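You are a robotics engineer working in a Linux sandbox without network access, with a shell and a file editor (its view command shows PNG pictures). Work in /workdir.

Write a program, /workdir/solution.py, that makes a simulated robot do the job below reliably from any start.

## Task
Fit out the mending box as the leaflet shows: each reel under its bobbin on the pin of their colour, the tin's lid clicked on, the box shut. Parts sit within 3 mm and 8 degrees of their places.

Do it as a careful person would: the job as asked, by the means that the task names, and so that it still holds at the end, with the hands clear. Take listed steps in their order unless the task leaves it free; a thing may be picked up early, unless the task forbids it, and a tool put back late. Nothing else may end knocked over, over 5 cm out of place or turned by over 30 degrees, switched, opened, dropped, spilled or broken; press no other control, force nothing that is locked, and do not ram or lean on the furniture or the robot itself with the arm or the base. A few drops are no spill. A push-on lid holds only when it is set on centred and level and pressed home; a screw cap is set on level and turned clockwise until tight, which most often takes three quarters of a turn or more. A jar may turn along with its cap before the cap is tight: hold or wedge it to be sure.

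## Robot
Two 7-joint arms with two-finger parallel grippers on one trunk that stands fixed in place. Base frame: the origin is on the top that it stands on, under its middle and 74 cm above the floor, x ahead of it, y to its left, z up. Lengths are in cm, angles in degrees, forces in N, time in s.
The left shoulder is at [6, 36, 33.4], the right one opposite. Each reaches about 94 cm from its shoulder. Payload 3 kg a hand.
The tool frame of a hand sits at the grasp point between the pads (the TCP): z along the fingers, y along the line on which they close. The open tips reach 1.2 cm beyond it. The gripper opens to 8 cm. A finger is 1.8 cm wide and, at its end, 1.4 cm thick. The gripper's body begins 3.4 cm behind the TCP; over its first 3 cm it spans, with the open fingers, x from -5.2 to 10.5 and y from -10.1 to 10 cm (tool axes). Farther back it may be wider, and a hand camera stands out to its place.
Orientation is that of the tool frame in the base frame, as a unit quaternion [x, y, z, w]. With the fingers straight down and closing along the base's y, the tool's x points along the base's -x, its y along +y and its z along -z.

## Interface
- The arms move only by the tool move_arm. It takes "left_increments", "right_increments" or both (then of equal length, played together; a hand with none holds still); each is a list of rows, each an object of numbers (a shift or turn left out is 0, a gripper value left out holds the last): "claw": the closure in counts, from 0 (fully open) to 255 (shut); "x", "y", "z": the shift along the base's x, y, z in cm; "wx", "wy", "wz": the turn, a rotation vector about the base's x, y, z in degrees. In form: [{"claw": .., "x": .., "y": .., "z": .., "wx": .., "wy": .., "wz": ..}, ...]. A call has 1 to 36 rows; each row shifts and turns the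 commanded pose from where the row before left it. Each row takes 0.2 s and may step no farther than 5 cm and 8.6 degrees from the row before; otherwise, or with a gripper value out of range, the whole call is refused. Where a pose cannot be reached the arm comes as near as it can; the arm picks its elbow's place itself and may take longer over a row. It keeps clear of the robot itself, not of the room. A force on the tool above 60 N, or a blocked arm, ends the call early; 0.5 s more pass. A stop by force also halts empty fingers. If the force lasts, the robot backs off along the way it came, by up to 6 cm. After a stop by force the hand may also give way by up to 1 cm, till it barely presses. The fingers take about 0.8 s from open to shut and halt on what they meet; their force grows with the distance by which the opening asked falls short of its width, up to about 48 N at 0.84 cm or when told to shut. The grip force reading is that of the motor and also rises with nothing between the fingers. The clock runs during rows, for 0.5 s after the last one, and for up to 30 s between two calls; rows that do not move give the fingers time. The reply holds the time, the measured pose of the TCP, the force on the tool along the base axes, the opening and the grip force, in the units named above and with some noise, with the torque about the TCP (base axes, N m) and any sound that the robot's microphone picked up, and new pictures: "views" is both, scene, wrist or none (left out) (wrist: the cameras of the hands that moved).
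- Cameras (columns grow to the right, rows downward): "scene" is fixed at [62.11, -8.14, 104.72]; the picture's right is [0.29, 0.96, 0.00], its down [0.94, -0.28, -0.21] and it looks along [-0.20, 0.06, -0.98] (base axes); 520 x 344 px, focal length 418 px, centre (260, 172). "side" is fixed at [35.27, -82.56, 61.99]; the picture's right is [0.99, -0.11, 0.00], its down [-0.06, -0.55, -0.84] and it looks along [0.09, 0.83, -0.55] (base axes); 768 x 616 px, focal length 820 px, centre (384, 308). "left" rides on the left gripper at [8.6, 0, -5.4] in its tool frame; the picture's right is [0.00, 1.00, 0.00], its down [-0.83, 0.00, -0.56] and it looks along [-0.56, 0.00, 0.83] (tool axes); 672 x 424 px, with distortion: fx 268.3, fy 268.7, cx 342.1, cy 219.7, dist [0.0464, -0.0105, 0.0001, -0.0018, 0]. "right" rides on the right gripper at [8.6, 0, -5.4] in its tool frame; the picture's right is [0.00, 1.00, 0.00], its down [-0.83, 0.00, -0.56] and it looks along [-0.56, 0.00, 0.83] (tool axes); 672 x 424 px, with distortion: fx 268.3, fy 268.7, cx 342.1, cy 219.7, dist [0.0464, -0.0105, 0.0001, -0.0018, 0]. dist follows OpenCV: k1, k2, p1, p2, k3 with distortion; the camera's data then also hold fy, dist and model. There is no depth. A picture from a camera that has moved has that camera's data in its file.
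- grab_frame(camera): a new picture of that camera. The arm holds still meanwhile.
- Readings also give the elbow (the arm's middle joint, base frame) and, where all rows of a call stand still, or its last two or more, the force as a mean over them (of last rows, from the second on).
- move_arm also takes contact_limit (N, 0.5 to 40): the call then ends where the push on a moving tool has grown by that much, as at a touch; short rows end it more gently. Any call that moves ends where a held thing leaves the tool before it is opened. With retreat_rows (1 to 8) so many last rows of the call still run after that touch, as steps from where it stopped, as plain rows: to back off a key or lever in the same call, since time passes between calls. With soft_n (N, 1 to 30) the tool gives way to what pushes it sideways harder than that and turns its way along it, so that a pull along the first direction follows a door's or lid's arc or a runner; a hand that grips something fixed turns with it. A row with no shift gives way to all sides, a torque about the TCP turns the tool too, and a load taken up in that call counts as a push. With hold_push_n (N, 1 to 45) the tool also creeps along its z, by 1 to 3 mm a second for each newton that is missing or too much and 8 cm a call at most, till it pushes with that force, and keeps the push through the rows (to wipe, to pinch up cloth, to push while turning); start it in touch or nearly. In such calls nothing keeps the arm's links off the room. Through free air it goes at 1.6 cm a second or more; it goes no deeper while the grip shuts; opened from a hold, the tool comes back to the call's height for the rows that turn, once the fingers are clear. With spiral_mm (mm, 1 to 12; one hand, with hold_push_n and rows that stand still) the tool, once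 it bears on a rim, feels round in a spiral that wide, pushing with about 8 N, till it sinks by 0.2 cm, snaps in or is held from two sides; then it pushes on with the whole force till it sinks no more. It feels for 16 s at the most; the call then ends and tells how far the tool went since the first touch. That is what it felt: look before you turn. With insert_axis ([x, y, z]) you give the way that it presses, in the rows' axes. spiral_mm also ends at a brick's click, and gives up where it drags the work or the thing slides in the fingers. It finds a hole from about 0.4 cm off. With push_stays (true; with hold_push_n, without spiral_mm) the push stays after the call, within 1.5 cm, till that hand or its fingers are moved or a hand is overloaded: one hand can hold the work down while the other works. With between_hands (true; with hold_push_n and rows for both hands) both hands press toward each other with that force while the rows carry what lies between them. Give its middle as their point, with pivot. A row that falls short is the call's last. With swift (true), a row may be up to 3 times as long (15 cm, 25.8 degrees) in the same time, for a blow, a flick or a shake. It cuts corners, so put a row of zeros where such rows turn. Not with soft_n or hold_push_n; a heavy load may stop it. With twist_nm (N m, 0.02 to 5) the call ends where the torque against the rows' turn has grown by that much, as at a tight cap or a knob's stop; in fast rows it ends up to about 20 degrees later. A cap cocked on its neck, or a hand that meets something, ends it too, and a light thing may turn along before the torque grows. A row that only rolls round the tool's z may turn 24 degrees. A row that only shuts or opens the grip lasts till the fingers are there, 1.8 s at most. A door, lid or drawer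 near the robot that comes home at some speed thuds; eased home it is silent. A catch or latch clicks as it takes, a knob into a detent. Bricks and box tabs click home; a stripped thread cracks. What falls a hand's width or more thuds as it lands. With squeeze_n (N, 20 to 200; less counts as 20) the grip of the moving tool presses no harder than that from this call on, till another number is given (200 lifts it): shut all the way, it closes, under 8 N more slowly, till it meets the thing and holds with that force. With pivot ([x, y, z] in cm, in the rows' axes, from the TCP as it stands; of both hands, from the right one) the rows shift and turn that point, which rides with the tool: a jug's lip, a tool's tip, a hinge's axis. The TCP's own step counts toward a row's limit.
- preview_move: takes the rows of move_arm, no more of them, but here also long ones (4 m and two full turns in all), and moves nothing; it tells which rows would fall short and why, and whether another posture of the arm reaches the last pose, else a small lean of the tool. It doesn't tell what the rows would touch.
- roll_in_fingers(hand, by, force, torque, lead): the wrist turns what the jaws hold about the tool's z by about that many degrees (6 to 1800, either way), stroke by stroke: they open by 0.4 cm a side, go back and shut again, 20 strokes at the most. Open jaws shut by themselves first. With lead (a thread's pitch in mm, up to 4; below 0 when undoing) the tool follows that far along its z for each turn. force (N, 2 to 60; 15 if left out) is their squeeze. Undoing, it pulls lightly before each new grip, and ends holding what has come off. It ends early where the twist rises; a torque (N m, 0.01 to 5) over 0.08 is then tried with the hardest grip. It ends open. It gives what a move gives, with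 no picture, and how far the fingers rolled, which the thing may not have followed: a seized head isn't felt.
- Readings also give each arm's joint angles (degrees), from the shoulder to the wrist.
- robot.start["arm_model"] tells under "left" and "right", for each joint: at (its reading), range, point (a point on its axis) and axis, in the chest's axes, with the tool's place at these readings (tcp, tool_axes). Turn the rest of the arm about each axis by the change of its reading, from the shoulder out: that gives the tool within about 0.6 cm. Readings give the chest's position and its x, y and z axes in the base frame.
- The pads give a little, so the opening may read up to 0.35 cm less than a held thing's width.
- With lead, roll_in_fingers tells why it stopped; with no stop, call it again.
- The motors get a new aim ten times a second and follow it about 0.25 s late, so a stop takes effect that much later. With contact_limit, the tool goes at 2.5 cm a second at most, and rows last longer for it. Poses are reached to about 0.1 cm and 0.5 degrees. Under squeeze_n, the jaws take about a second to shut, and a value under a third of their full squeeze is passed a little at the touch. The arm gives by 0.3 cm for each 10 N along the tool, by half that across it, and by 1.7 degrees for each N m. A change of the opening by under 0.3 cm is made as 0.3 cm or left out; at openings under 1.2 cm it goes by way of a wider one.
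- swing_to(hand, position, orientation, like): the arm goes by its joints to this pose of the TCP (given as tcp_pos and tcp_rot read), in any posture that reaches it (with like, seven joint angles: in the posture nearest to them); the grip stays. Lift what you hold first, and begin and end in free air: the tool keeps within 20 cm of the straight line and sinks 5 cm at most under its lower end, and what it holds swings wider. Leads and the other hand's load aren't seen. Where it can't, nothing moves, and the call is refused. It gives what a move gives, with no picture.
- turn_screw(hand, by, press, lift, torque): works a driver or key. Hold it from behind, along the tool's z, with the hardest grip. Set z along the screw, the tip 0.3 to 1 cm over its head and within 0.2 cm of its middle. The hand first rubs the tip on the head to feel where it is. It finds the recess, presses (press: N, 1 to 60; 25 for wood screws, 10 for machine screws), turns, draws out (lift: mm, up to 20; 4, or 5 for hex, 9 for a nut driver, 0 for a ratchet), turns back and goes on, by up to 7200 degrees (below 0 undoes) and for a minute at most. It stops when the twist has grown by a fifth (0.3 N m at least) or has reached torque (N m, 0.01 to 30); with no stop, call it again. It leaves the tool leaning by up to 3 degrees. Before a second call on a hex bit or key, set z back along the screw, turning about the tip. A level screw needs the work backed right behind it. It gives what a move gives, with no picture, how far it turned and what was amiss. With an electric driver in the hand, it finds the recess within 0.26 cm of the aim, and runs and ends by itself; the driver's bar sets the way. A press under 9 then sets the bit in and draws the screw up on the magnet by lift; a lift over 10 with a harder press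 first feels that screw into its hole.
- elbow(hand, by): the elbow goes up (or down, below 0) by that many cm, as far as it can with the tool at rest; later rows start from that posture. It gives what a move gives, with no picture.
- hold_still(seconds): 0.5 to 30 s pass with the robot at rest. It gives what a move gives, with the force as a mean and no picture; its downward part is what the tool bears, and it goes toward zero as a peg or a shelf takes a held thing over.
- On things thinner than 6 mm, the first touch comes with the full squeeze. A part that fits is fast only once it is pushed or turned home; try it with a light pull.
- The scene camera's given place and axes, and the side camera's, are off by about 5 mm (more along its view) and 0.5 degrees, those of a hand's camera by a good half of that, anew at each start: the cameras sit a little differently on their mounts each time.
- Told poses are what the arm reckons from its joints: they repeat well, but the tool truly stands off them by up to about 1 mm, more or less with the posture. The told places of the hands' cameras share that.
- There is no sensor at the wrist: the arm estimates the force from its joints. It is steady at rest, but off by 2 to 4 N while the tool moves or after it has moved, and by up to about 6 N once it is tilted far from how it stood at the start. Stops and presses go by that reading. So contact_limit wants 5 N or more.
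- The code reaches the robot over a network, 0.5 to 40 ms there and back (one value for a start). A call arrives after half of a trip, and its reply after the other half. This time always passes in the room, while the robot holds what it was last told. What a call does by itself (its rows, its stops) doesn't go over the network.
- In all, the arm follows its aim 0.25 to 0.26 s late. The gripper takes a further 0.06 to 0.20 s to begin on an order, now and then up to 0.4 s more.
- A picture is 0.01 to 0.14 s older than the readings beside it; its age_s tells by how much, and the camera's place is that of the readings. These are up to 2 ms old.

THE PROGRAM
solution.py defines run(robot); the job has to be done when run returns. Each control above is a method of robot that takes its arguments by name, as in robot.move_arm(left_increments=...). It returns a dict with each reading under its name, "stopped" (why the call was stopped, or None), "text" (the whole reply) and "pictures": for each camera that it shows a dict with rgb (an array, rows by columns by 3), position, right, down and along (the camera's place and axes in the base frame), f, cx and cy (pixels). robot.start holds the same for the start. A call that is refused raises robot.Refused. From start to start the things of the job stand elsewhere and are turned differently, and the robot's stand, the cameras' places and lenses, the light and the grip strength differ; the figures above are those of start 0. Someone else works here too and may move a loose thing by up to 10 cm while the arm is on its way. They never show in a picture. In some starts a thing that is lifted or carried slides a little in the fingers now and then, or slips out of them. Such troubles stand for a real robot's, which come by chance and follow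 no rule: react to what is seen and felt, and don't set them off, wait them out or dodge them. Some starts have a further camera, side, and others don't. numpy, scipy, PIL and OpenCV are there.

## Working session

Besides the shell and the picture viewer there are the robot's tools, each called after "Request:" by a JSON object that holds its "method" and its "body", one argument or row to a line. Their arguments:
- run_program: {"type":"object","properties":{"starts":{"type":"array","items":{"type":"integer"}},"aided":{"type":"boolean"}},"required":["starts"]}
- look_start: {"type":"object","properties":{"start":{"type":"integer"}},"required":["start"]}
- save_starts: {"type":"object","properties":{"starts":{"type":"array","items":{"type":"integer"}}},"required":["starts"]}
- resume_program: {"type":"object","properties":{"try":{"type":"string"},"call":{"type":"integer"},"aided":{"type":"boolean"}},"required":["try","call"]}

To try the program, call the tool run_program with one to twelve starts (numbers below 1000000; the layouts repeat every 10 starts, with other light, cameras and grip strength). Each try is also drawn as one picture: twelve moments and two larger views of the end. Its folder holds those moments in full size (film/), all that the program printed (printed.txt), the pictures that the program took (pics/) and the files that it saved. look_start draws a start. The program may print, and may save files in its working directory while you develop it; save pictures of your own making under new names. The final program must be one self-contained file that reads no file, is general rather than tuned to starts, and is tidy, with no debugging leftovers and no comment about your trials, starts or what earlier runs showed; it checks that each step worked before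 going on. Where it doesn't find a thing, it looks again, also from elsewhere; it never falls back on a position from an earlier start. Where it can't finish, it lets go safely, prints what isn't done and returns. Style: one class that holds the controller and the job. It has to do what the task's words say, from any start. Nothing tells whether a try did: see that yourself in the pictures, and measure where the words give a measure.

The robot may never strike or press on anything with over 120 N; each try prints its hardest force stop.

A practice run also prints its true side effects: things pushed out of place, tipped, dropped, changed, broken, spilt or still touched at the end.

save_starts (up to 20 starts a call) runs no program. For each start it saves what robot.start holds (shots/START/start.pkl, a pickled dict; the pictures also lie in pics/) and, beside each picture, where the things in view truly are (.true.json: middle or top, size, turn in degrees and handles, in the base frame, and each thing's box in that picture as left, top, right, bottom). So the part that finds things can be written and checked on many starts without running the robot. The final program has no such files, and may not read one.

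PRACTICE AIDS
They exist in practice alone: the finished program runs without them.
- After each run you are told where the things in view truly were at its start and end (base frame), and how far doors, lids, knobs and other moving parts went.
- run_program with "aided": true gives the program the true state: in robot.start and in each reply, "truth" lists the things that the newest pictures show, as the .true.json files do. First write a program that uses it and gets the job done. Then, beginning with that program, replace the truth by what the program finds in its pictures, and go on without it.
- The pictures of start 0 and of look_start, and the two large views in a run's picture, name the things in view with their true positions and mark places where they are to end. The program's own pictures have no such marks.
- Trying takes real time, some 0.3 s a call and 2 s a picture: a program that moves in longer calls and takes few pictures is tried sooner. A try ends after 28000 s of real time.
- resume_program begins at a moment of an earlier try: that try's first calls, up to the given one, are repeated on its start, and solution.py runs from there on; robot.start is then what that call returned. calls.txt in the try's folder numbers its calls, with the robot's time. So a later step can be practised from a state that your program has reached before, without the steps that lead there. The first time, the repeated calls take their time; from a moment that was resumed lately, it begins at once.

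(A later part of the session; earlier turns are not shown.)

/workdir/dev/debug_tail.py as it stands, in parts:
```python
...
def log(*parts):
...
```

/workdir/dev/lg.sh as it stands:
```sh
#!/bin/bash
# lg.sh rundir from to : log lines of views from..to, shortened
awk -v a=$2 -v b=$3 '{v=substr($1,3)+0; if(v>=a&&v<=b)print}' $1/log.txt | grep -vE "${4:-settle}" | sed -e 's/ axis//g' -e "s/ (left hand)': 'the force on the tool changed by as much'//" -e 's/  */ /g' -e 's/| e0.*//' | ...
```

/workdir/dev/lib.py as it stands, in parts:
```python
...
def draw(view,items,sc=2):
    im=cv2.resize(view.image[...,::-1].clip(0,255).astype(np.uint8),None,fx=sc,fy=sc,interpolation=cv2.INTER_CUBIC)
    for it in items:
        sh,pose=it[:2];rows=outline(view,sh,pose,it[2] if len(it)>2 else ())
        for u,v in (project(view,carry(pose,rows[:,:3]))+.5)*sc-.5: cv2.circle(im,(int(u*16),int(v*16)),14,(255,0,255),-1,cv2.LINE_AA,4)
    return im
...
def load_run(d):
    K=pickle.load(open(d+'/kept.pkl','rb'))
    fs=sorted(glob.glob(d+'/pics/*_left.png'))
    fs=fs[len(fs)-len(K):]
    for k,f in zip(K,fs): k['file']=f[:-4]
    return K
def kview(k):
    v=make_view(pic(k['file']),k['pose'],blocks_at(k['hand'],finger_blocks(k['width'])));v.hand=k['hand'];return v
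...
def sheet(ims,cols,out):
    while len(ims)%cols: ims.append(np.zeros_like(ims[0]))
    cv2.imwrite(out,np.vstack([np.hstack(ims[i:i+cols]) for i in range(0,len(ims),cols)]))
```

```bash
cd /workdir; python3 - <<'EOF'
import glob,re
for d in sorted(glob.glob('runs/00[56]_*')):
    L=open(d+'/log.txt').read().splitlines();cur=None;out=[]
    for l in L:
        if '==' in l: cur=l.split('== ')[1].split()[0] if 'divider' in l else None;first=True;st=''
        if not cur: continue
        if 'gripped' in l: g=l.split()[3]
        if 'settle' in l: st=re.sub(' +',' ',l.split('settle')[1])
        if 'inserted' in l and first:
            first=False;z=float(re.findall(r'\[([^\]]*)\]',l)[1].split()[2])
            if z>.1: print(d[9:],l.split()[0],cur,'grip',g,'z',z,'settle',st,'ins',re.findall(r'\[([^\]]*)\]',l)[1])
            else: out.append(cur)
    print('   ok',d[9:],g,*out)
EOF
python3 - <<'EOF'
exec(open('/workdir/dev/lib.py').read())
ims=[]
for s,i in ((12,20),(12,21),(13,14),(13,17)):
    K=load_run(f'runs/006_start{s}');ims.append(draw(kview(K[i]),[],2)[:,430:930])
sheet(ims,4,'/tmp/a.png')
EOF
```

```text
   ok start1 21.30 long first second
   ok start2 45.20 long
   ok start3 37.50 long first second
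start10 [v27] second grip 32.50 z 0.15 settle  [-0.02 -0.03 0.01] [-0.18 0.04 0.14] ins  0.05 -0.05  0.15
   ok start10 32.50 long first
start11 [v27] second grip 39.10 z 3.35 settle  [ 0.04 -0. -0.02] [ 0.1 -0.14 0.25] ins  0.01 -0.04  3.35
   ok start11 39.10 long first
start12 [v20] first grip 25.40 z 1.97 settle  [-0.02 -0. 0.06] [-0.2 -0.23 0.17] ins -0.08  0.03  1.97
start12 [v37] first grip 25.00 z 1.48 settle  [ 0.02 -0.01 0.02] [-0.18 0.01 0.15] ins -0.16  0.    1.48
start12 [v54] first grip 25.10 z 1.38 settle  [-0. -0. 0.09] [ 0.15 -0.32 0.22] ins -0.08  0.01  1.38
   ok start12 25.10 long
start13 [v13] long grip 47.10 z 2.47 settle  [-0.08 -0.02 0.1 ] [ 0.19 -0.1 0.18] ins 0.01 0.01 2.47
   ok start13 47.30 long first second
start14 [v20] first grip 25.50 z 2.6 settle  [0.03 0.03 0.06] [ 0.27 -0.31 0.17] ins -0.06 -0.02  2.6 
start14 [v30] second grip 24.60 z 0.12 settle  [ 0.02 -0.01 0.03] [-0.13 0.29 0.33] ins -0.03 -0.02  0.12
   ok start14 24.60 long
start15 [v13] long grip 31.40 z 2.95 settle  [-0.01 -0.01 -0.01] [ 0.01 0.09 -0.21] ins 0.02 0.11 2.95
   ok start15 31.90 first second
start4 [v20] first grip 56.20 z 3.25 settle  [ 0.04 -0.08 0.07] [ 0.28 0.35 -0.03] ins -0.03  0.02  3.25
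start4 [v36] second grip 55.90 z 3.31 settle  [-0.02 0.01 -0. ] [0.29 0.03 0.15] ins  0.01 -0.02  3.31
   ok start4 55.90 long
start5 [v13] long grip 42.80 z 2.01 settle  [-0.02 0. -0.01] [ 0.03 -0.11 -0.02] ins -0.15  0.03  2.01
start5 [v23] first grip 43.70 z 2.37 settle  [ 0.05 -0. 0.02] [ 0.09 0.17 -0.13] ins  0.11 -0.02  2.37
start5 [v33] second grip 42.70 z 0.11 settle  [ 0.02 -0.02 0.01] [-0.1 -0.06 0.01] ins 0.08 0.   0.11
   ok start5 42.70
start6 [v13] long grip 31.90 z 1.68 settle  [-0.02 -0. 0.03] [ 0.12 -0.13 -0.17] ins -0.08  0.04  1.68
start6 [v29] first grip 32.20 z 1.72 settle  [-0.03 -0.01 0.02] [0.15 0.16 0.05] ins  0.01 -0.03  1.72
start6 [v46] first grip 32.10 z 1.44 settle  [ 0. 0.02 -0.02] [-0.11 -0.13 -0.01] ins  0.08 -0.05  1.44
start6 [v62] second grip 32.30 z 0.22 settle  [-0.04 -0.02 0.05] [-0.28 -0.01 0.1 ] ins -0.01 -0.03  0.22
   ok start6 32.30
start7 [v20] first grip 64.10 z 3.28 settle  [ 0.01 -0.01 -0.01] [ 0.04 -0.17 0.19] ins -0.07  0.01  3.28
start7 [v36] second grip 63.80 z 3.25 settle  [-0.03 -0.03 0.08] [ 0.1 -0.22 0.24] ins -0.06  0.    3.25
start7 [v53] second grip 63.80 z 2.69 settle  [ 0.02 -0.01 0.07] [0.25 0.21 0.05] ins 0.1  0.04 2.69
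   ok start7 63.80 long
start8 [v20] first grip 39.70 z 3.4 settle  [ 0.03 -0.02 0.03] [ 0.01 -0.23 0.2 ] ins  0.06 -0.03  3.4 
start8 [v36] second grip 40.00 z 3.17 settle  [ 0.06 -0.05 -0.09] [-0.34 0.5 0.2 ] ins 0.17 0.05 3.17
   ok start8 40.00 long
start9 [v20] first grip 40.50 z 3.22 settle  [-0.03 -0.05 -0.01] [ 0.02 0.24 -0.01] ins -0.03 -0.02  3.22
start9 [v30] second grip 41.70 z 3.32 settle  [-0.01 -0.02 0.03] [-0.14 0.07 0.13] ins  0.02 -0.05  3.32
   ok start9 41.70 long
```

View /tmp/a.png

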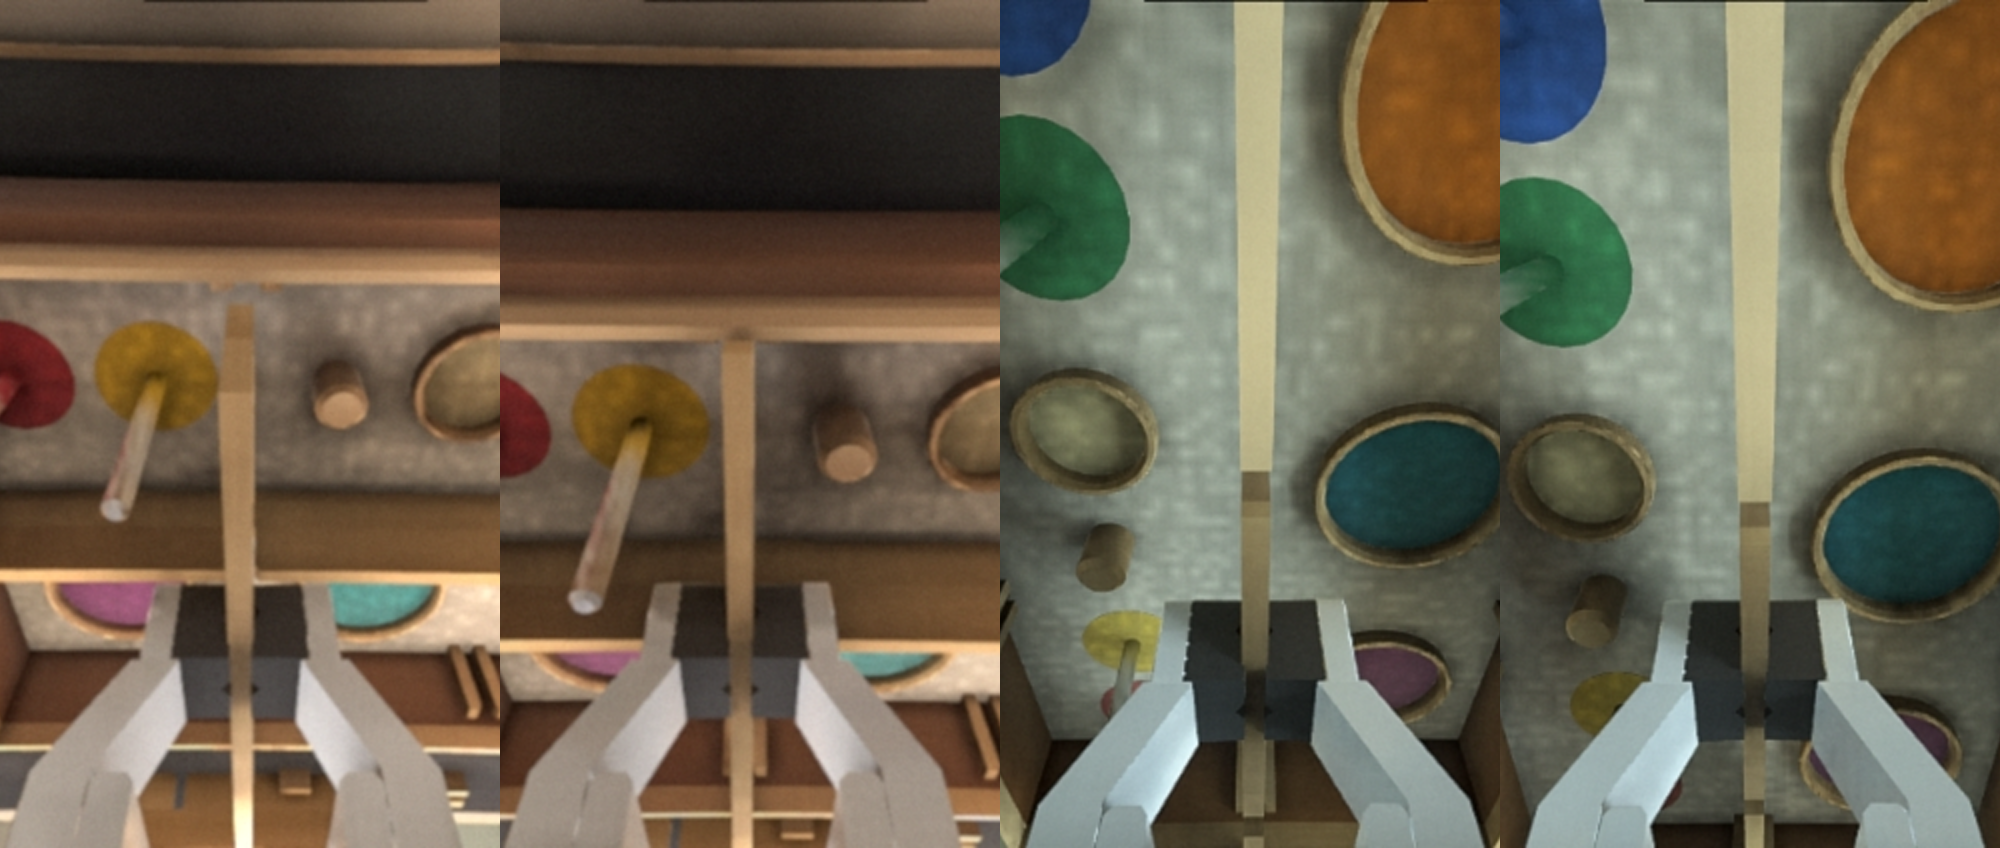

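```bash
cd /workdir; dev/lg.sh runs/006_start4 98 107 "settle|in hand"; echo; dev/lg.sh runs/006_start15 67 71 "settle|in hand"; echo; dev/lg.sh runs/006_start9 65 71 "settle|in hand"; dev/lg.sh runs/006_start9 125 129; echo; grep -E "box's lid" runs/006_start6/log.txt | cut -c1-140; echo; grep -h "locate" runs/006_*/log.txt | awk '{e=substr($3,2);c=substr($4,2); if(e*c<0.42)print}'; grep -E "spot" runs/006_*/log.txt | grep -v "\[v8\]" | grep -v start6 | cut -c1-150; python3 - <<'EOF'
exec(open('/workdir/dev/lib.py').read())
ims=[]
for s,i in ((4,103),(4,104),(15,67),(15,68),(6,8),(6,7)):
    K=load_run(f'runs/006_start{s}');ims.append(draw(kview(K[i]),[],1))
sheet(ims,2,'/tmp/a.png')
EOF
```

```text
[v98] low e0.68 c0.97 [-0.01 0.05 0.08] yaw -0.0 [0. 0.]
[v98] gripped 2.04 20.90 [ 0.07 0. -1.29]
[v99] place yaw -171.70 -63.35 4.67
[v99] NOTE 345.30 {'stopped in row 15 (left hand)': 'the held thing left the tool; the comman'} [0.3, -1.3, -2.3]
[v99] TROUBLE it slipped out of the fingers
[v99] == blue bobbin 345.30
[v100] track box 911 e0.52 c0.79 [ 0.04 0.07 -0. ] yaw -0.0 [0. 0.]
[v102] spot blue bobbin e0.68 c0.90 [14.74 2.87 -0.03] yaw -0.0 [0. 0.] []
[v103] locate e0.67 c1.00 [ 0.05 -0.04 0.01] yaw -0.0 [0. 0.]
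[v104] low e0.00 c0.00 [-0.01 0. 0.01] yaw -0.0 [0. 0.]
[v104] TROUBLE it is not between the fingers
[v104] == blue bobbin 359.90
[v105] track box 921 e0.53 c0.83 [-0.03 0. 0.02] yaw -0.0 [0. 0.]
[v106] locate e0.71 c1.00 [ 0. -0. 0.01] yaw -0.0 [0. 0.]
[v107] low e0.00 c0.00 [-0.01 0. 0.01] yaw -0.0 [0. 0.]
[v107] TROUBLE it is not between the fingers

[v67] locate e0.74 c1.00 [-0.04 -0.04 0. ] yaw -0.0 [0. 0.]
[v68] low e0.05 c0.00 [0. 0.01 0.02] yaw -0.0 [0. 0.]
[v68] TROUBLE it is not between the fingers
[v68] == red bobbin 260.40
[v69] track box 894 e0.54 c0.82 [ 0.02 0.02 -0.04] yaw -0.1 [0. 0.]
[v70] locate e0.02 c0.00 [ 0.13 0.76 -0. ] yaw -0.0 [0. 0.]
[v70] spot red bobbin e0.64 c0.99 [29.21 -2.69 0. ] yaw -0.0 [0. 0.] []
[v71] locate e0.74 c0.99 [-0.01 0.04 0.01] yaw -0.0 [0. 0.]

[v65] place yaw 179.07 -65.92 4.22
[v65] NOTE 241.20 {'stopped in row 7 (left hand)': 'the held thing left the tool; the comman'} [-0.7, 2.6, 0.0]
[v65] TROUBLE it slipped out of the fingers
[v65] == blue reel 241.20
[v66] track box 908 e0.47 c0.84 [-0.01 0.01 -0.02] yaw -0.0 [0. 0.]
[v68] spot blue reel e0.66 c0.99 [23.53 6.43 0.04] yaw 0.0 [0. 0.] []
[v69] locate e0.69 c1.00 [-0.04 -0.01 0. ] yaw 0.0 [0. 0.]
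[v70] low e0.66 c1.00 [ 0. 0.01 -0. ] yaw 0.0 [0. 0.]
[v70] gripped 2.48 20.10 [ 0.02 0. -2.91]
[v71] place yaw 179.12 -65.99 4.05
[v125] locate e0.60 c0.94 [ 0.03 -0. -0. ] yaw 0.0 [0. 0.]
[v126] low e0.66 c1.00 [0.01 0.02 0.04] yaw 0.0 [0. 0.]
[v126] gripped 4.07 20.60 [-0.04 0. -1.87]
[v127] in hand e0.55 c1.00 [-0.01 -0. -1.86] yaw 100.7 [-0.2 -0. ] 
[v127] place yaw -131.01 -2.41 2.06
[v128] in hand e0.14 c0.84 [ 0.01 -0. -1.85] yaw 100.7 [-0. 0.] | SLID e0.48 c0.78 [-0. 0. -2.16] yaw 100.7 [0.1 0. ]
[v128] track box 534 e0.55 c0.75 [ 0.03 -0.01 0. ] yaw 0.1 [0. 0.]
[v129] in hand e0.57 c0.51 [-0.01 -0. -2.16] yaw 100.7 [0.1 0. ] 
[v129] inserted [ 0.04 -0.01 -0.02] [-1.1, 0.3, 7.1] 4.07

[v8]   spot box's lid e0.27 c0.90 [-25.04  -4.94   0.06] yaw 90.0 axis [0. 0.] [0.12]
[v8]   spot box's lid []  []
[v165] == box's lid 590.00
[v169]   spot box's lid e0.22 c0.81 [-24.72  -4.95   0.06] yaw 89.9 axis [0. 0.] []
[v169]   spot box's lid []  []
[v169] == box's lid 600.10
[v174]   spot box's lid []  []
[v174]   spot box's lid []  []
[v174] == box's lid 642.50
[v179]   spot box's lid e0.77 c1.00 [-27.02  -4.96   0.03] yaw 90.0 axis [0. 0.] [0.06]

[v74]   locate e0.63 c0.62 [-0.02 -0.01  0.01] yaw -0.0 axis [0. 0.]
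[v33]   locate e0.40 c0.93 [-0.11  0.    0.01] yaw -0.0 axis [0. 0.]
[v89]   locate e0.01 c0.00 [-0.35 -0.59 -0.  ] yaw 0.0 axis [0. 0.]
[v70]   locate e0.02 c0.00 [ 0.13  0.76 -0.  ] yaw -0.0 axis [0. 0.]
runs/006_start13/log.txt:[v89]   spot green bobbin e0.53 c1.00 [22.95 -3.09 -0.  ] yaw -0.0 axis [0. 0.] []
runs/006_start15/log.txt:[v70]   spot red bobbin e0.64 c0.99 [29.21 -2.69  0.  ] yaw -0.0 axis [0. 0.] []
runs/006_start4/log.txt:[v102]   spot blue bobbin e0.68 c0.90 [14.74  2.87 -0.03] yaw -0.0 axis [0. 0.] []
runs/006_start9/log.txt:[v68]   spot blue reel e0.66 c0.99 [23.53  6.43  0.04] yaw 0.0 axis [0. 0.] []
```

View /tmp/a.png

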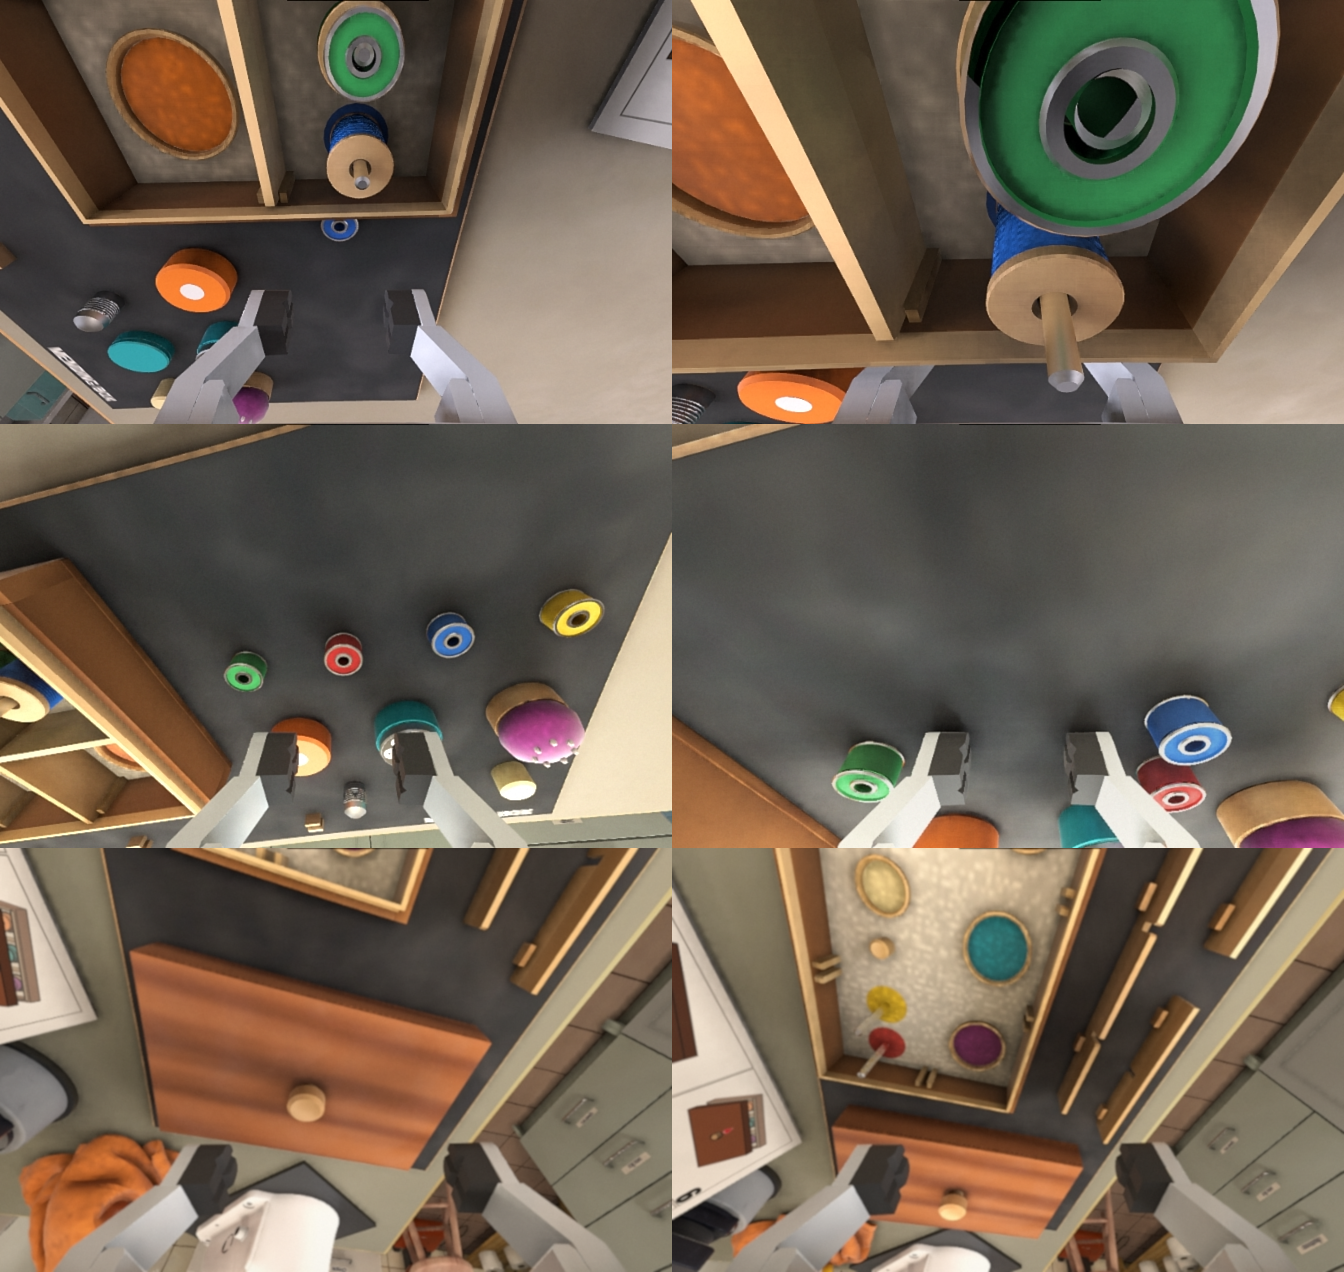

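```bash
cd /workdir && wc -l src/*.py && cat src/a_geometry.py src/b_shapes.py
```

```text
  130 src/a_geometry.py
  246 src/b_shapes.py
  273 src/c_vision.py
  526 src/d_job.py
 1175 total
"""Fit out the mending box as its leaflet shows, and shut it.

Every thing of the kit has a small model: its edges, its colours and the space
that it takes up. The models are fitted to the hand camera's pictures to find a
thing, to see how it sits in the fingers, and to check it in its place.
Lengths are in cm, angles in degrees, forces in N; poses are 4 x 4 matrices.
"""
from types import SimpleNamespace as Record

import cv2
import numpy as np
from scipy.optimize import least_squares
from scipy.spatial.transform import Rotation

UP = np.array([0.0, 0.0, 1.0])
FINGERS_DOWN = np.diag([-1.0, 1.0, -1.0, 1.0])


# ---------------------------------------------------------------- geometry

def rotation(vector):
    return cv2.Rodrigues(np.radians(np.asarray(vector, float)))[0]


def rotation_vector(matrix):
    return Rotation.from_matrix(matrix[:3, :3]).as_rotvec(degrees=True)


def frame(x=0.0, y=0.0, z=0.0, yaw=0.0, lean=(0, 0, 0)):
    pose = np.eye(4)
    pose[:3, :3] = rotation(UP * yaw) @ rotation(lean)
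    pose[:3, 3] = x, y, z
    return pose


def inverse(pose):
    return np.linalg.inv(pose)


def carry(pose, points):
    return np.asarray(points, float) @ pose[:3, :3].T + pose[:3, 3]


def unit(vectors):
    vectors = np.asarray(vectors, float)
    return vectors / (np.linalg.norm(vectors, axis=-1, keepdims=True) + 1e-12)


def wrap(angle, period=360.0):
    return (angle + period / 2) % period - period / 2


def yaw_of(pose):
    """The part of a pose's turn that is about the vertical."""
    return np.degrees(np.arctan2(pose[1, 0] - pose[0, 1], pose[0, 0] + pose[1, 1]))


def tilt_of(pose):
    return np.degrees(np.arccos(np.clip(pose[2, 2], -1, 1)))


def raised(pose, by):
    return frame(z=by) @ pose


def nudged(pose, step, pivot=(0, 0, 0)):
    """Shift by step[:3] and turn by step[3:] about the body's own point `pivot`."""
    centre = carry(pose, pivot)
    change = np.eye(4)
    change[:3, :3] = rotation(step[3:])
    change[:3, 3] = centre + step[:3] - change[:3, :3] @ centre
    return change @ pose


def grid(*axes):
    return np.stack(np.meshgrid(*axes, indexing="ij"), -1).reshape(-1, len(axes)).astype(float)


def span(reach, step):
    count = int(np.ceil(reach / step))
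    return np.linspace(-reach, reach, 2 * count + 1)


def brick(x, y, z0, z1, half_x, half_y):
    return Record(pose=frame(x, y, (z0 + z1) / 2), round=False,
                  half=np.array([half_x, half_y, (z1 - z0) / 2]))


def drum(x, y, z0, z1, radius):
    block = brick(x, y, z0, z1, radius, radius)
    block.round = True
    return block


def blocks_at(pose, blocks):
    return [Record(pose=pose @ b.pose, half=b.half, round=b.round) for b in blocks]


def distance_to(points, blocks):
    """Signed distance of each point from the nearest block."""
    nearest = np.full(np.shape(points)[:-1], 99.0)
    for block in blocks:
        local = np.abs((points - block.pose[:3, 3]) @ block.pose[:3, :3])
        if block.round:
            local = np.stack([np.hypot(local[..., 0], local[..., 1]), local[..., 2]], -1)
        beyond = local - block.half[-local.shape[-1]:]
        gap = np.linalg.norm(np.maximum(beyond, 0), axis=-1) + np.minimum(beyond.max(-1), 0)
        nearest = np.minimum(nearest, gap)
    return nearest


def hidden(points, eye, blocks, margin):
    """Which points have a block, grown by the margin, between them and the eye."""
    covered = np.zeros(len(points), bool)
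    for block in blocks:
        start = (points - block.pose[:3, 3]) @ block.pose[:3, :3]
        way = (eye - points) @ block.pose[:3, :3] + 1e-9
        half = np.maximum(block.half + margin, 0.01)
        enter = (-np.sign(way) * half - start) / way
        leave = (np.sign(way) * half - start) / way
        enter, leave = enter.max(1), leave.min(1)
        if block.round:
            a = (way[:, :2] ** 2).sum(1)
            b = (way[:, :2] * start[:, :2]).sum(1)
            root = np.sqrt(np.maximum(b * b - a * ((start[:, :2] ** 2).sum(1) - half[0] ** 2), 0))
            enter, leave = np.maximum(enter, (-b - root) / a), np.minimum(leave, (-b + root) / a)
        covered |= np.maximum(enter, 0) < np.minimum(leave, 1)
    return covered


# ------------------------------------------------------------------ models

# Range of hue, range of saturation and least brightness. A pixel may have several names.
# Steel has no brightness of its own: it only has to stand out from its ground.
COLOURS = {
    "red": (-20, 14, 0.38, 1, 0.12), "orange": (13, 45, 0.4, 1, 0.3), "yellow": (40, 72, 0.42, 1, 0.2),
    "green": (95, 165, 0.25, 1, 0.1), "teal": (160, 203, 0.2, 1, 0.12), "blue": (202, 245, 0.38, 1, 0.12),
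    "purple": (275, 352, 0.22, 1, 0.14), "wood": (20, 66, 0.12, 0.72, 0.18), "cream": (25, 85, 0.1, 0.58, 0.25),
    "brown": (2, 42, 0.25, 1, 0.08), "ply": (22, 55, 0.26, 0.72, 0.15), "pale": (0, 360, 0, 0.42, 0.45),
    "steel": (0, 360, 0, 0.3, None),
}
BIT = {name: 1 << i for i, name in enumerate(COLOURS)}


# An edge is a run of rows: point, tangent, the normals of its two faces, and
# whether it is a crease (1) or shows only where it forms the silhouette (0).
def edge_rows(points, tangent, one, other, crease):
    parts = [np.broadcast_to(unit(v), points.shape) for v in (tangent, one, other)]
    return np.hstack([points, *parts, np.full((len(points), 1), float(crease))])


def straight(a, b, one=UP, other=UP, step=0.6):
    a, b = np.array(a, float), np.array(b, float)
    count = max(3, int(np.linalg.norm(b - a) / step))
    return edge_rows(a + (np.arange(count)[:, None] + 0.5) / count * (b - a), b - a, one, other, 1)


def radials(count, phase=0.0):
    angles = (np.arange(count) + phase) * 2 * np.pi / count
    return np.c_[np.cos(angles), np.sin(angles), np.zeros(count)]


def hoop(x, y, z, radius, one=(0, 1), other=(0, 1), crease=1):
    """A level circle; its faces' normals are given as (outward, upward)."""
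    out = radials(int(16 + 16 * radius))
    return edge_rows([x, y, z] + radius * out, np.cross(UP, out),
                     one[0] * out + one[1] * UP, other[0] * out + other[1] * UP, crease)


def border(half_x, half_y, z, one=(0, 1), other=(0, 1)):
    """A level rectangle; its faces' normals are given as (outward, upward)."""
    runs = []
    for out in radials(4):
        ends = [(out + side * np.cross(UP, out)) * [half_x, half_y, 0] + z * UP for side in (-1, 1)]
        runs.append(straight(*ends, one[0] * out + one[1] * UP, other[0] * out + other[1] * UP))
    return np.vstack(runs)


# A patch of colour is a run of rows: point, normal and the colour's bit.
def patch(points, normal, colour):
    bits = sum(BIT[name] for name in colour.split())
    return np.c_[points, np.broadcast_to(normal, points.shape), np.full(len(points), bits)]


def disc(x, y, z, radius, colour):
    return patch([x, y, z] + 0.7 * radius * radials(8), UP, colour)


def make_shape(edges, patches, blocks, key, symmetry):
    """`key` is the colour that a search starts from; `symmetry` is 0 for round things."""
    edges, patches = np.vstack(edges), np.vstack(patches)
    low, high = edges[:, :3].min(0), edges[:, :3].max(0)
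    anchor = patches[patches[:, 6].astype(int) & BIT[key] > 0, :3].mean(0)
    return Record(edges=edges, patches=patches, blocks=blocks, key=BIT[key], anchor=anchor,
                  symmetry=symmetry, middle=(low + high) / 2, half=(high - low) / 2, height=high[2])


def turned(key, profile, drums):
    """A round thing from its profile, foot to top: (radius, height, crease, colour up to the next)."""
    corners = np.array([p[:2] for p in profile], float)
    runs = np.diff(corners, axis=0)
    normals = unit(runs[:, ::-1] * [1, -1])
    edges, patches = [], []
    for i, (radius, z, crease, colour) in enumerate(profile):
        before, after = normals[max(i - 1, 0)], normals[min(i, len(runs) - 1)]
        if radius > 0:
            edges.append(hoop(0, 0, z, radius, before, after, crease))
        if i == len(runs):
            break
        length = np.linalg.norm(runs[i])
        if abs(after[0]) > 0.3 and length > 0.3:
            out = radials(72)
            faces = [after[0] * radials(72, side) + after[1] * UP for side in (-0.5, 0.5)]
            for share in np.linspace(0, 1, int(length / 0.25) + 2)[1:-1]:
                r, h = corners[i] + share * runs[i]
                edges.append(edge_rows(r * out + h * UP, runs[i][0] * out + runs[i][1] * UP, *faces, 0))
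        if colour:
            for k, share in enumerate(np.linspace(0, 1, int(length / 0.7) + 3)[1:-1]):
                r, h = corners[i] + share * runs[i]
                out = radials(12, k / 2)
                patches.append(patch(r * out + h * UP, after[0] * out + after[1] * UP, colour))
    return make_shape(edges, patches, [drum(0, 0, *d) for d in drums], key, 0)


def reel_shape(colour):
    return turned(colour, [(0.4, 0, 1, "wood"), (1.25, 0, 1, ""), (1.25, 0.3, 0, ""), (1.19, 0.3, 1, colour),
                           (1.19, 3.3, 0, ""), (1.25, 3.3, 1, ""), (1.24, 3.6, 1, "wood"), (0.4, 3.6, 1, "")],
                  [(0, 3.6, 1.22)])


def bobbin_shape(colour):
    return turned(colour, [(0.3, 0, 1, ""), (0.45, 0, 1, colour), (0.9, 0, 1, ""), (1.04, 0.03, 1, colour),
                           (1.04, 1.2, 1, ""), (0.9, 1.23, 1, colour), (0.45, 1.23, 1, ""), (0.3, 1.23, 1, "")],
                  [(0, 1.2, 1.05)])


def divider_shape(half, notches, notch_z):
    """A board 3 cm high and 0.4 cm thick, with notches from its middle to the height notch_z."""
    edges, patches = [], []
    for side in (-1, 1):
        y, face, end = 0.2 * side, (0, side, 0), (side, 0, 0)
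        for z, way in ((0, -UP), (3, UP)):
            gaps = [x + d for x in notches for d in (-0.35, 0.35)] if z == notch_z else []
            stops = [0.1 - half, *gaps, half - 0.1]
            for a, b in zip(stops[::2], stops[1::2]):
                edges.append(straight((a, y, z), (b, y, z), way, face, 0.4))
                x = b if side > 0 else a
                edges.append(straight((x, -0.12, z), (x, 0.12, z), way, way, 0.04))
        for x in (-half, half):
            edges.append(straight((x, y, 0.3), (x, y, 2.7), face, (x, 0, 0), 0.3))
        for x in notches:
            for d in (-0.23, 0.23):
                edges.append(straight((x + d, y, 1.5), (x + d, y, 0.3 + 0.8 * notch_z), face, face, 0.3))
        patches.append(patch(grid(span(half - 0.5, 1.3), [y], [1, 2.4]), face, "ply"))
        patches.append(patch(grid([half * side], [0], [1.5]), end, "ply"))
    patches.append(patch(grid(span(half - 0.5, 2.6), [0], [3]), UP, "ply pale"))
    return make_shape(edges, patches, [brick(0, 0, 0, 3, half, 0.2)], "ply", 180)


def lid_shape():
    knob = turned("wood", [(1.5, 4.25, 1, "wood"), (1.5, 5.31, 1, ""), (1.2, 5.6, 1, "wood pale"), (0, 5.6, 0, "")],
                  [(3.15, 5.31, 1.5)])
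    edges = [border(12.8, 8.3, 3.15, other=(1, 0)), border(12.8, 8.3, 0, (1, 0), (0, -1)), knob.edges]
    top = patch(grid([-11.8, -8, -4.5, 4.5, 8, 11.8], [-7.3, -3.5, 3.5, 7.3], [3.15]), UP, "brown")
    return make_shape(edges, [top, top, knob.patches], [brick(0, 0, 0, 3.15, 12.8, 8.3)] + knob.blocks, "wood", 180)


# The box's frame is in the middle of its floor, with the pins on the side of +y.
PINS = {"red": -9.9, "yellow": -6.3, "green": 6.3, "blue": 9.9}
SEATS = {"purple": (-8.1, 2.41), "teal": (0.0, 2.41), "orange": (8.1, 2.51)}
ROW = 3.85
PEG_X, WAX_X, CROSSING_X = -1.8, 1.7, 4.0
PIN_TOP, LIP_TOP, WALL_TOP, BOX_FOOT = 4.9, 3.4, 2.7, -0.52


def box_shape():
    edges = [border(12, 7.5, 0.02), border(12, 7.5, WALL_TOP, (-1, 0), (-1, 0)), border(12, 7.5, LIP_TOP),
             border(12.22, 7.72, LIP_TOP), border(12.8, 8.3, WALL_TOP)]
    patches = [patch(grid([-10.5, -5.5, -2, 2, 5.5, 10.5], [0.8], [0]), UP, "pale")]
    blocks = [drum(PEG_X, ROW, 0, 1.4, 0.6), drum(WAX_X, ROW, 0, 0.5, 1.57)]
    edges += [hoop(WAX_X, ROW, 0.49, r) for r in (1.41, 1.57)]
    for colour, x in PINS.items():
        edges.append(hoop(x, ROW, 0.02, 1.545))
        patches.append(disc(x, ROW, 0.02, 1.545, colour))
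        blocks.append(drum(x, ROW, 0, PIN_TOP, 0.35))
    for colour, (x, radius) in SEATS.items():
        edges += [hoop(x, -ROW, 0.495, r) for r in (radius, radius - 0.14)]
        patches.append(disc(x, -ROW, 0.5, radius, colour))
        blocks.append(drum(x, -ROW, 0, 0.5, radius))
    for side in (-1, 1):
        blocks += [brick(12.4 * side, 0, BOX_FOOT, WALL_TOP, 0.4, 8.3), brick(12.17 * side, 0, 0, LIP_TOP, 0.17, 7.85),
                   brick(0, 7.9 * side, BOX_FOOT, WALL_TOP, 12.8, 0.4), brick(0, 7.67 * side, 0, LIP_TOP, 12.35, 0.17)]
        for d in (-0.46, 0.46):
            blocks.append(brick(11.75 * side, d, 0, 2.4, 0.25, 0.23))
            blocks += [brick(x + d, 7.25 * side, 0, 2.4, 0.23, 0.25) for x in (-CROSSING_X, CROSSING_X)]
    return make_shape(edges, patches, blocks, "teal", 360)


BOX = box_shape()
BOX_LID = lid_shape()
THIMBLE = turned("steel", [(0.78, 0, 1, ""), (0.92, 0, 1, ""), (0.97, 0.65, 1, ""), (0.93, 1.6, 1, ""),
                           (0.86, 2.01, 1, "steel"), (0, 2.3, 0, "")], [(0, 2.05, 0.92)])
WAX = turned("cream", [(0, 0, 0, "pale"), (1.1, 0, 1, ""), (1.25, 0.13, 1, "cream"), (1.25, 1.61, 1, ""),
                       (1.07, 1.8, 1, "pale"), (0, 1.8, 0, "")], [(0.1, 1.65, 1.25), (0, 1.8, 1.07)])
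CUSHION = turned("purple", [(0, 0, 0, "wood"), (2.0, 0, 0, ""), (2.11, 0.08, 1, "wood"), (2.09, 1.41, 1, ""),
                            (2.15, 1.85, 0, "purple"), (2.08, 2.3, 0, "purple"), (1.85, 2.8, 0, "purple"),
                            (1.15, 3.3, 0, "purple"), (0, 3.5, 0, "")], [(0, 2.2, 2.12), (0, 2.8, 1.8), (0, 3.3, 1.1)])
TIN = turned("teal", [(0, 0, 0, "teal"), (2.0, 0, 0, ""), (2.1, 0.12, 1, "teal"), (2.1, 1.65, 1, ""),
                      (1.95, 1.66, 0, ""), (1.95, 2.23, 1, ""), (1.81, 2.31, 1, ""), (1.45, 2.35, 0, "pale"),
                      (0.95, 2.35, 0, ""), (0.55, 2.35, 1, "pale"), (0.25, 2.35, 0, "")],
             [(0, 1.65, 2.1), (0, 2.25, 1.95)])
TAPE = turned("orange", [(0, 0, 0, "orange"), (2.0, 0, 1, ""), (2.2, 0.22, 1, "orange"), (2.2, 1.62, 1, ""),
                         (2.0, 1.81, 1, "orange"), (0.7, 1.83, 1, "pale"), (0, 1.83, 0, "")],
              [(0.2, 1.65, 2.2), (0, 1.8, 2.0)])
TIN_LID = turned("teal", [(0, 0, 0, "teal"), (2.28, 0, 1, "teal"), (2.28, 0.85, 0, ""), (2.18, 1.02, 1, "teal"),
                          (0, 1.02, 0, "")], [(0, 0.95, 2.28)])


# The hand's frame is at the grasp point, z up the fingers, x the way that its camera looks.
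FINGER_TIP = 1.2


def finger_blocks(width):
    blocks = []
    for side in (-1, 1):
        shank = brick(0, 0, -1.3, 1.3, 1.15, 0.5)
        shank.pose = frame(0, side * (width / 2 + 1.6), 1.6, lean=(-36 * side, 0, 0))
        blocks += [brick(0, side * (width / 2 + 0.7), -FINGER_TIP, 0.8, 1.2, 0.7), shank]
    return blocks


def finger_points(width):
    """Points on the outsides of the fingers."""
    profile = [(0, -1.2), (0.45, -1.2), (0.9, -1.2), (1.35, -1.2), (1.38, -0.7), (1.4, -0.2), (1.45, 0.2),
               (1.55, 0.6), (1.75, 1.0), (2.0, 1.4), (2.2, 1.8), (2.45, 2.2), (2.6, 2.8), (2.65, 3.4)]
    return np.array([(x, side * (width / 2 + y), z) for y, z in profile for side in (-1, 1) for x in span(0.95, 0.5)])


PALM_POINTS = np.vstack([grid(span(2.4, 0.6), span(10, 0.6), [3.4]), grid([3, 4, 5.2], span(2.4, 0.8), [4]),
                         grid([-3.2, 3.2], span(10.4, 2), [6, 10]), grid([-10.5, -9.2, -8, -6.8], span(2.2, 1.1), [4.2]),
                         grid([-12.2], span(2.2, 1.1), [7, 9])])
# The lines between the black pads and the white fingers, with the hand fully open.
PAD_LINES = np.vstack([straight(a, b, step=0.1) for y in (-4.77, 4.77) for a, b in
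                       (((-1.139, y, 0.5), (-1.139, y, -0.6)), ((-1.0, y, 0.669), (0.7, y, 0.669)))])


def kit():
    """The things to fit, in the leaflet's order.

    home: its pose in the box. grip: the grasp point in its own frame. across: the
    hand's yaw in that frame, where it matters. entry: how far above its home it
    first meets what guides it. snug: from how far above its home it may be pushed.
    """
    def thing(name, shape, home, grip, width, entry, snug, across=0):
        return Record(name=name, shape=shape, home=home, grip=grip, width=width, entry=entry, snug=snug,
                      across=across, pose=None, lost=True, done=False)

    def seat(colour, z=0.02):
        return frame(SEATS[colour][0], -ROW, z)

    long, short = divider_shape(11.95, [-CROSSING_X, CROSSING_X], 3), divider_shape(7.45, [0], 0)
    return [
        thing("long divider", long, frame(), (0, 0, 2.6), 0.4, LIP_TOP, 1.8),
        *[thing(f"{which} short divider", short, frame(x, yaw=90), (-1.7, 0, 2.6), 0.4, LIP_TOP, 1.8)
          for which, x in (("first", -CROSSING_X), ("second", CROSSING_X))],
        *[thing(f"{colour} reel", reel_shape(colour), frame(x, ROW, 0.02), (0, 0, 3.0), 2.5, PIN_TOP, 0)
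          for colour, x in PINS.items()],
        *[thing(f"{colour} bobbin", bobbin_shape(colour), frame(x, ROW, 3.62), (0, 0, 1.35), 2.1, PIN_TOP - 3.6, 0)
          for colour, x in PINS.items()],
        thing("thimble", THIMBLE, frame(PEG_X, ROW), (0, 0, 1.85), 1.85, 1.4, 0),
        thing("wax cake", WAX, frame(WAX_X, ROW, 0.02), (0, 0, 1.9), 2.5, 0.5, 0),
        thing("pincushion", CUSHION, seat("purple"), (0, 0, 1.9), 4.3, 0.5, 0),
        thing("button tin", TIN, seat("teal"), (0, 0, 1.9), 4.2, 0.5, 0),
        thing("tape measure", TAPE, seat("orange"), (0, 0, 1.9), 4.4, 0.5, 0),
        thing("tin's lid", TIN_LID, seat("teal", 1.64), (0, 0, 1.35), 4.57, 0.75, 0.45),
        thing("box's lid", BOX_LID, frame(z=WALL_TOP), (0, 0, 4.75), 3.0, LIP_TOP - WALL_TOP, 0.45, across=90)]
```

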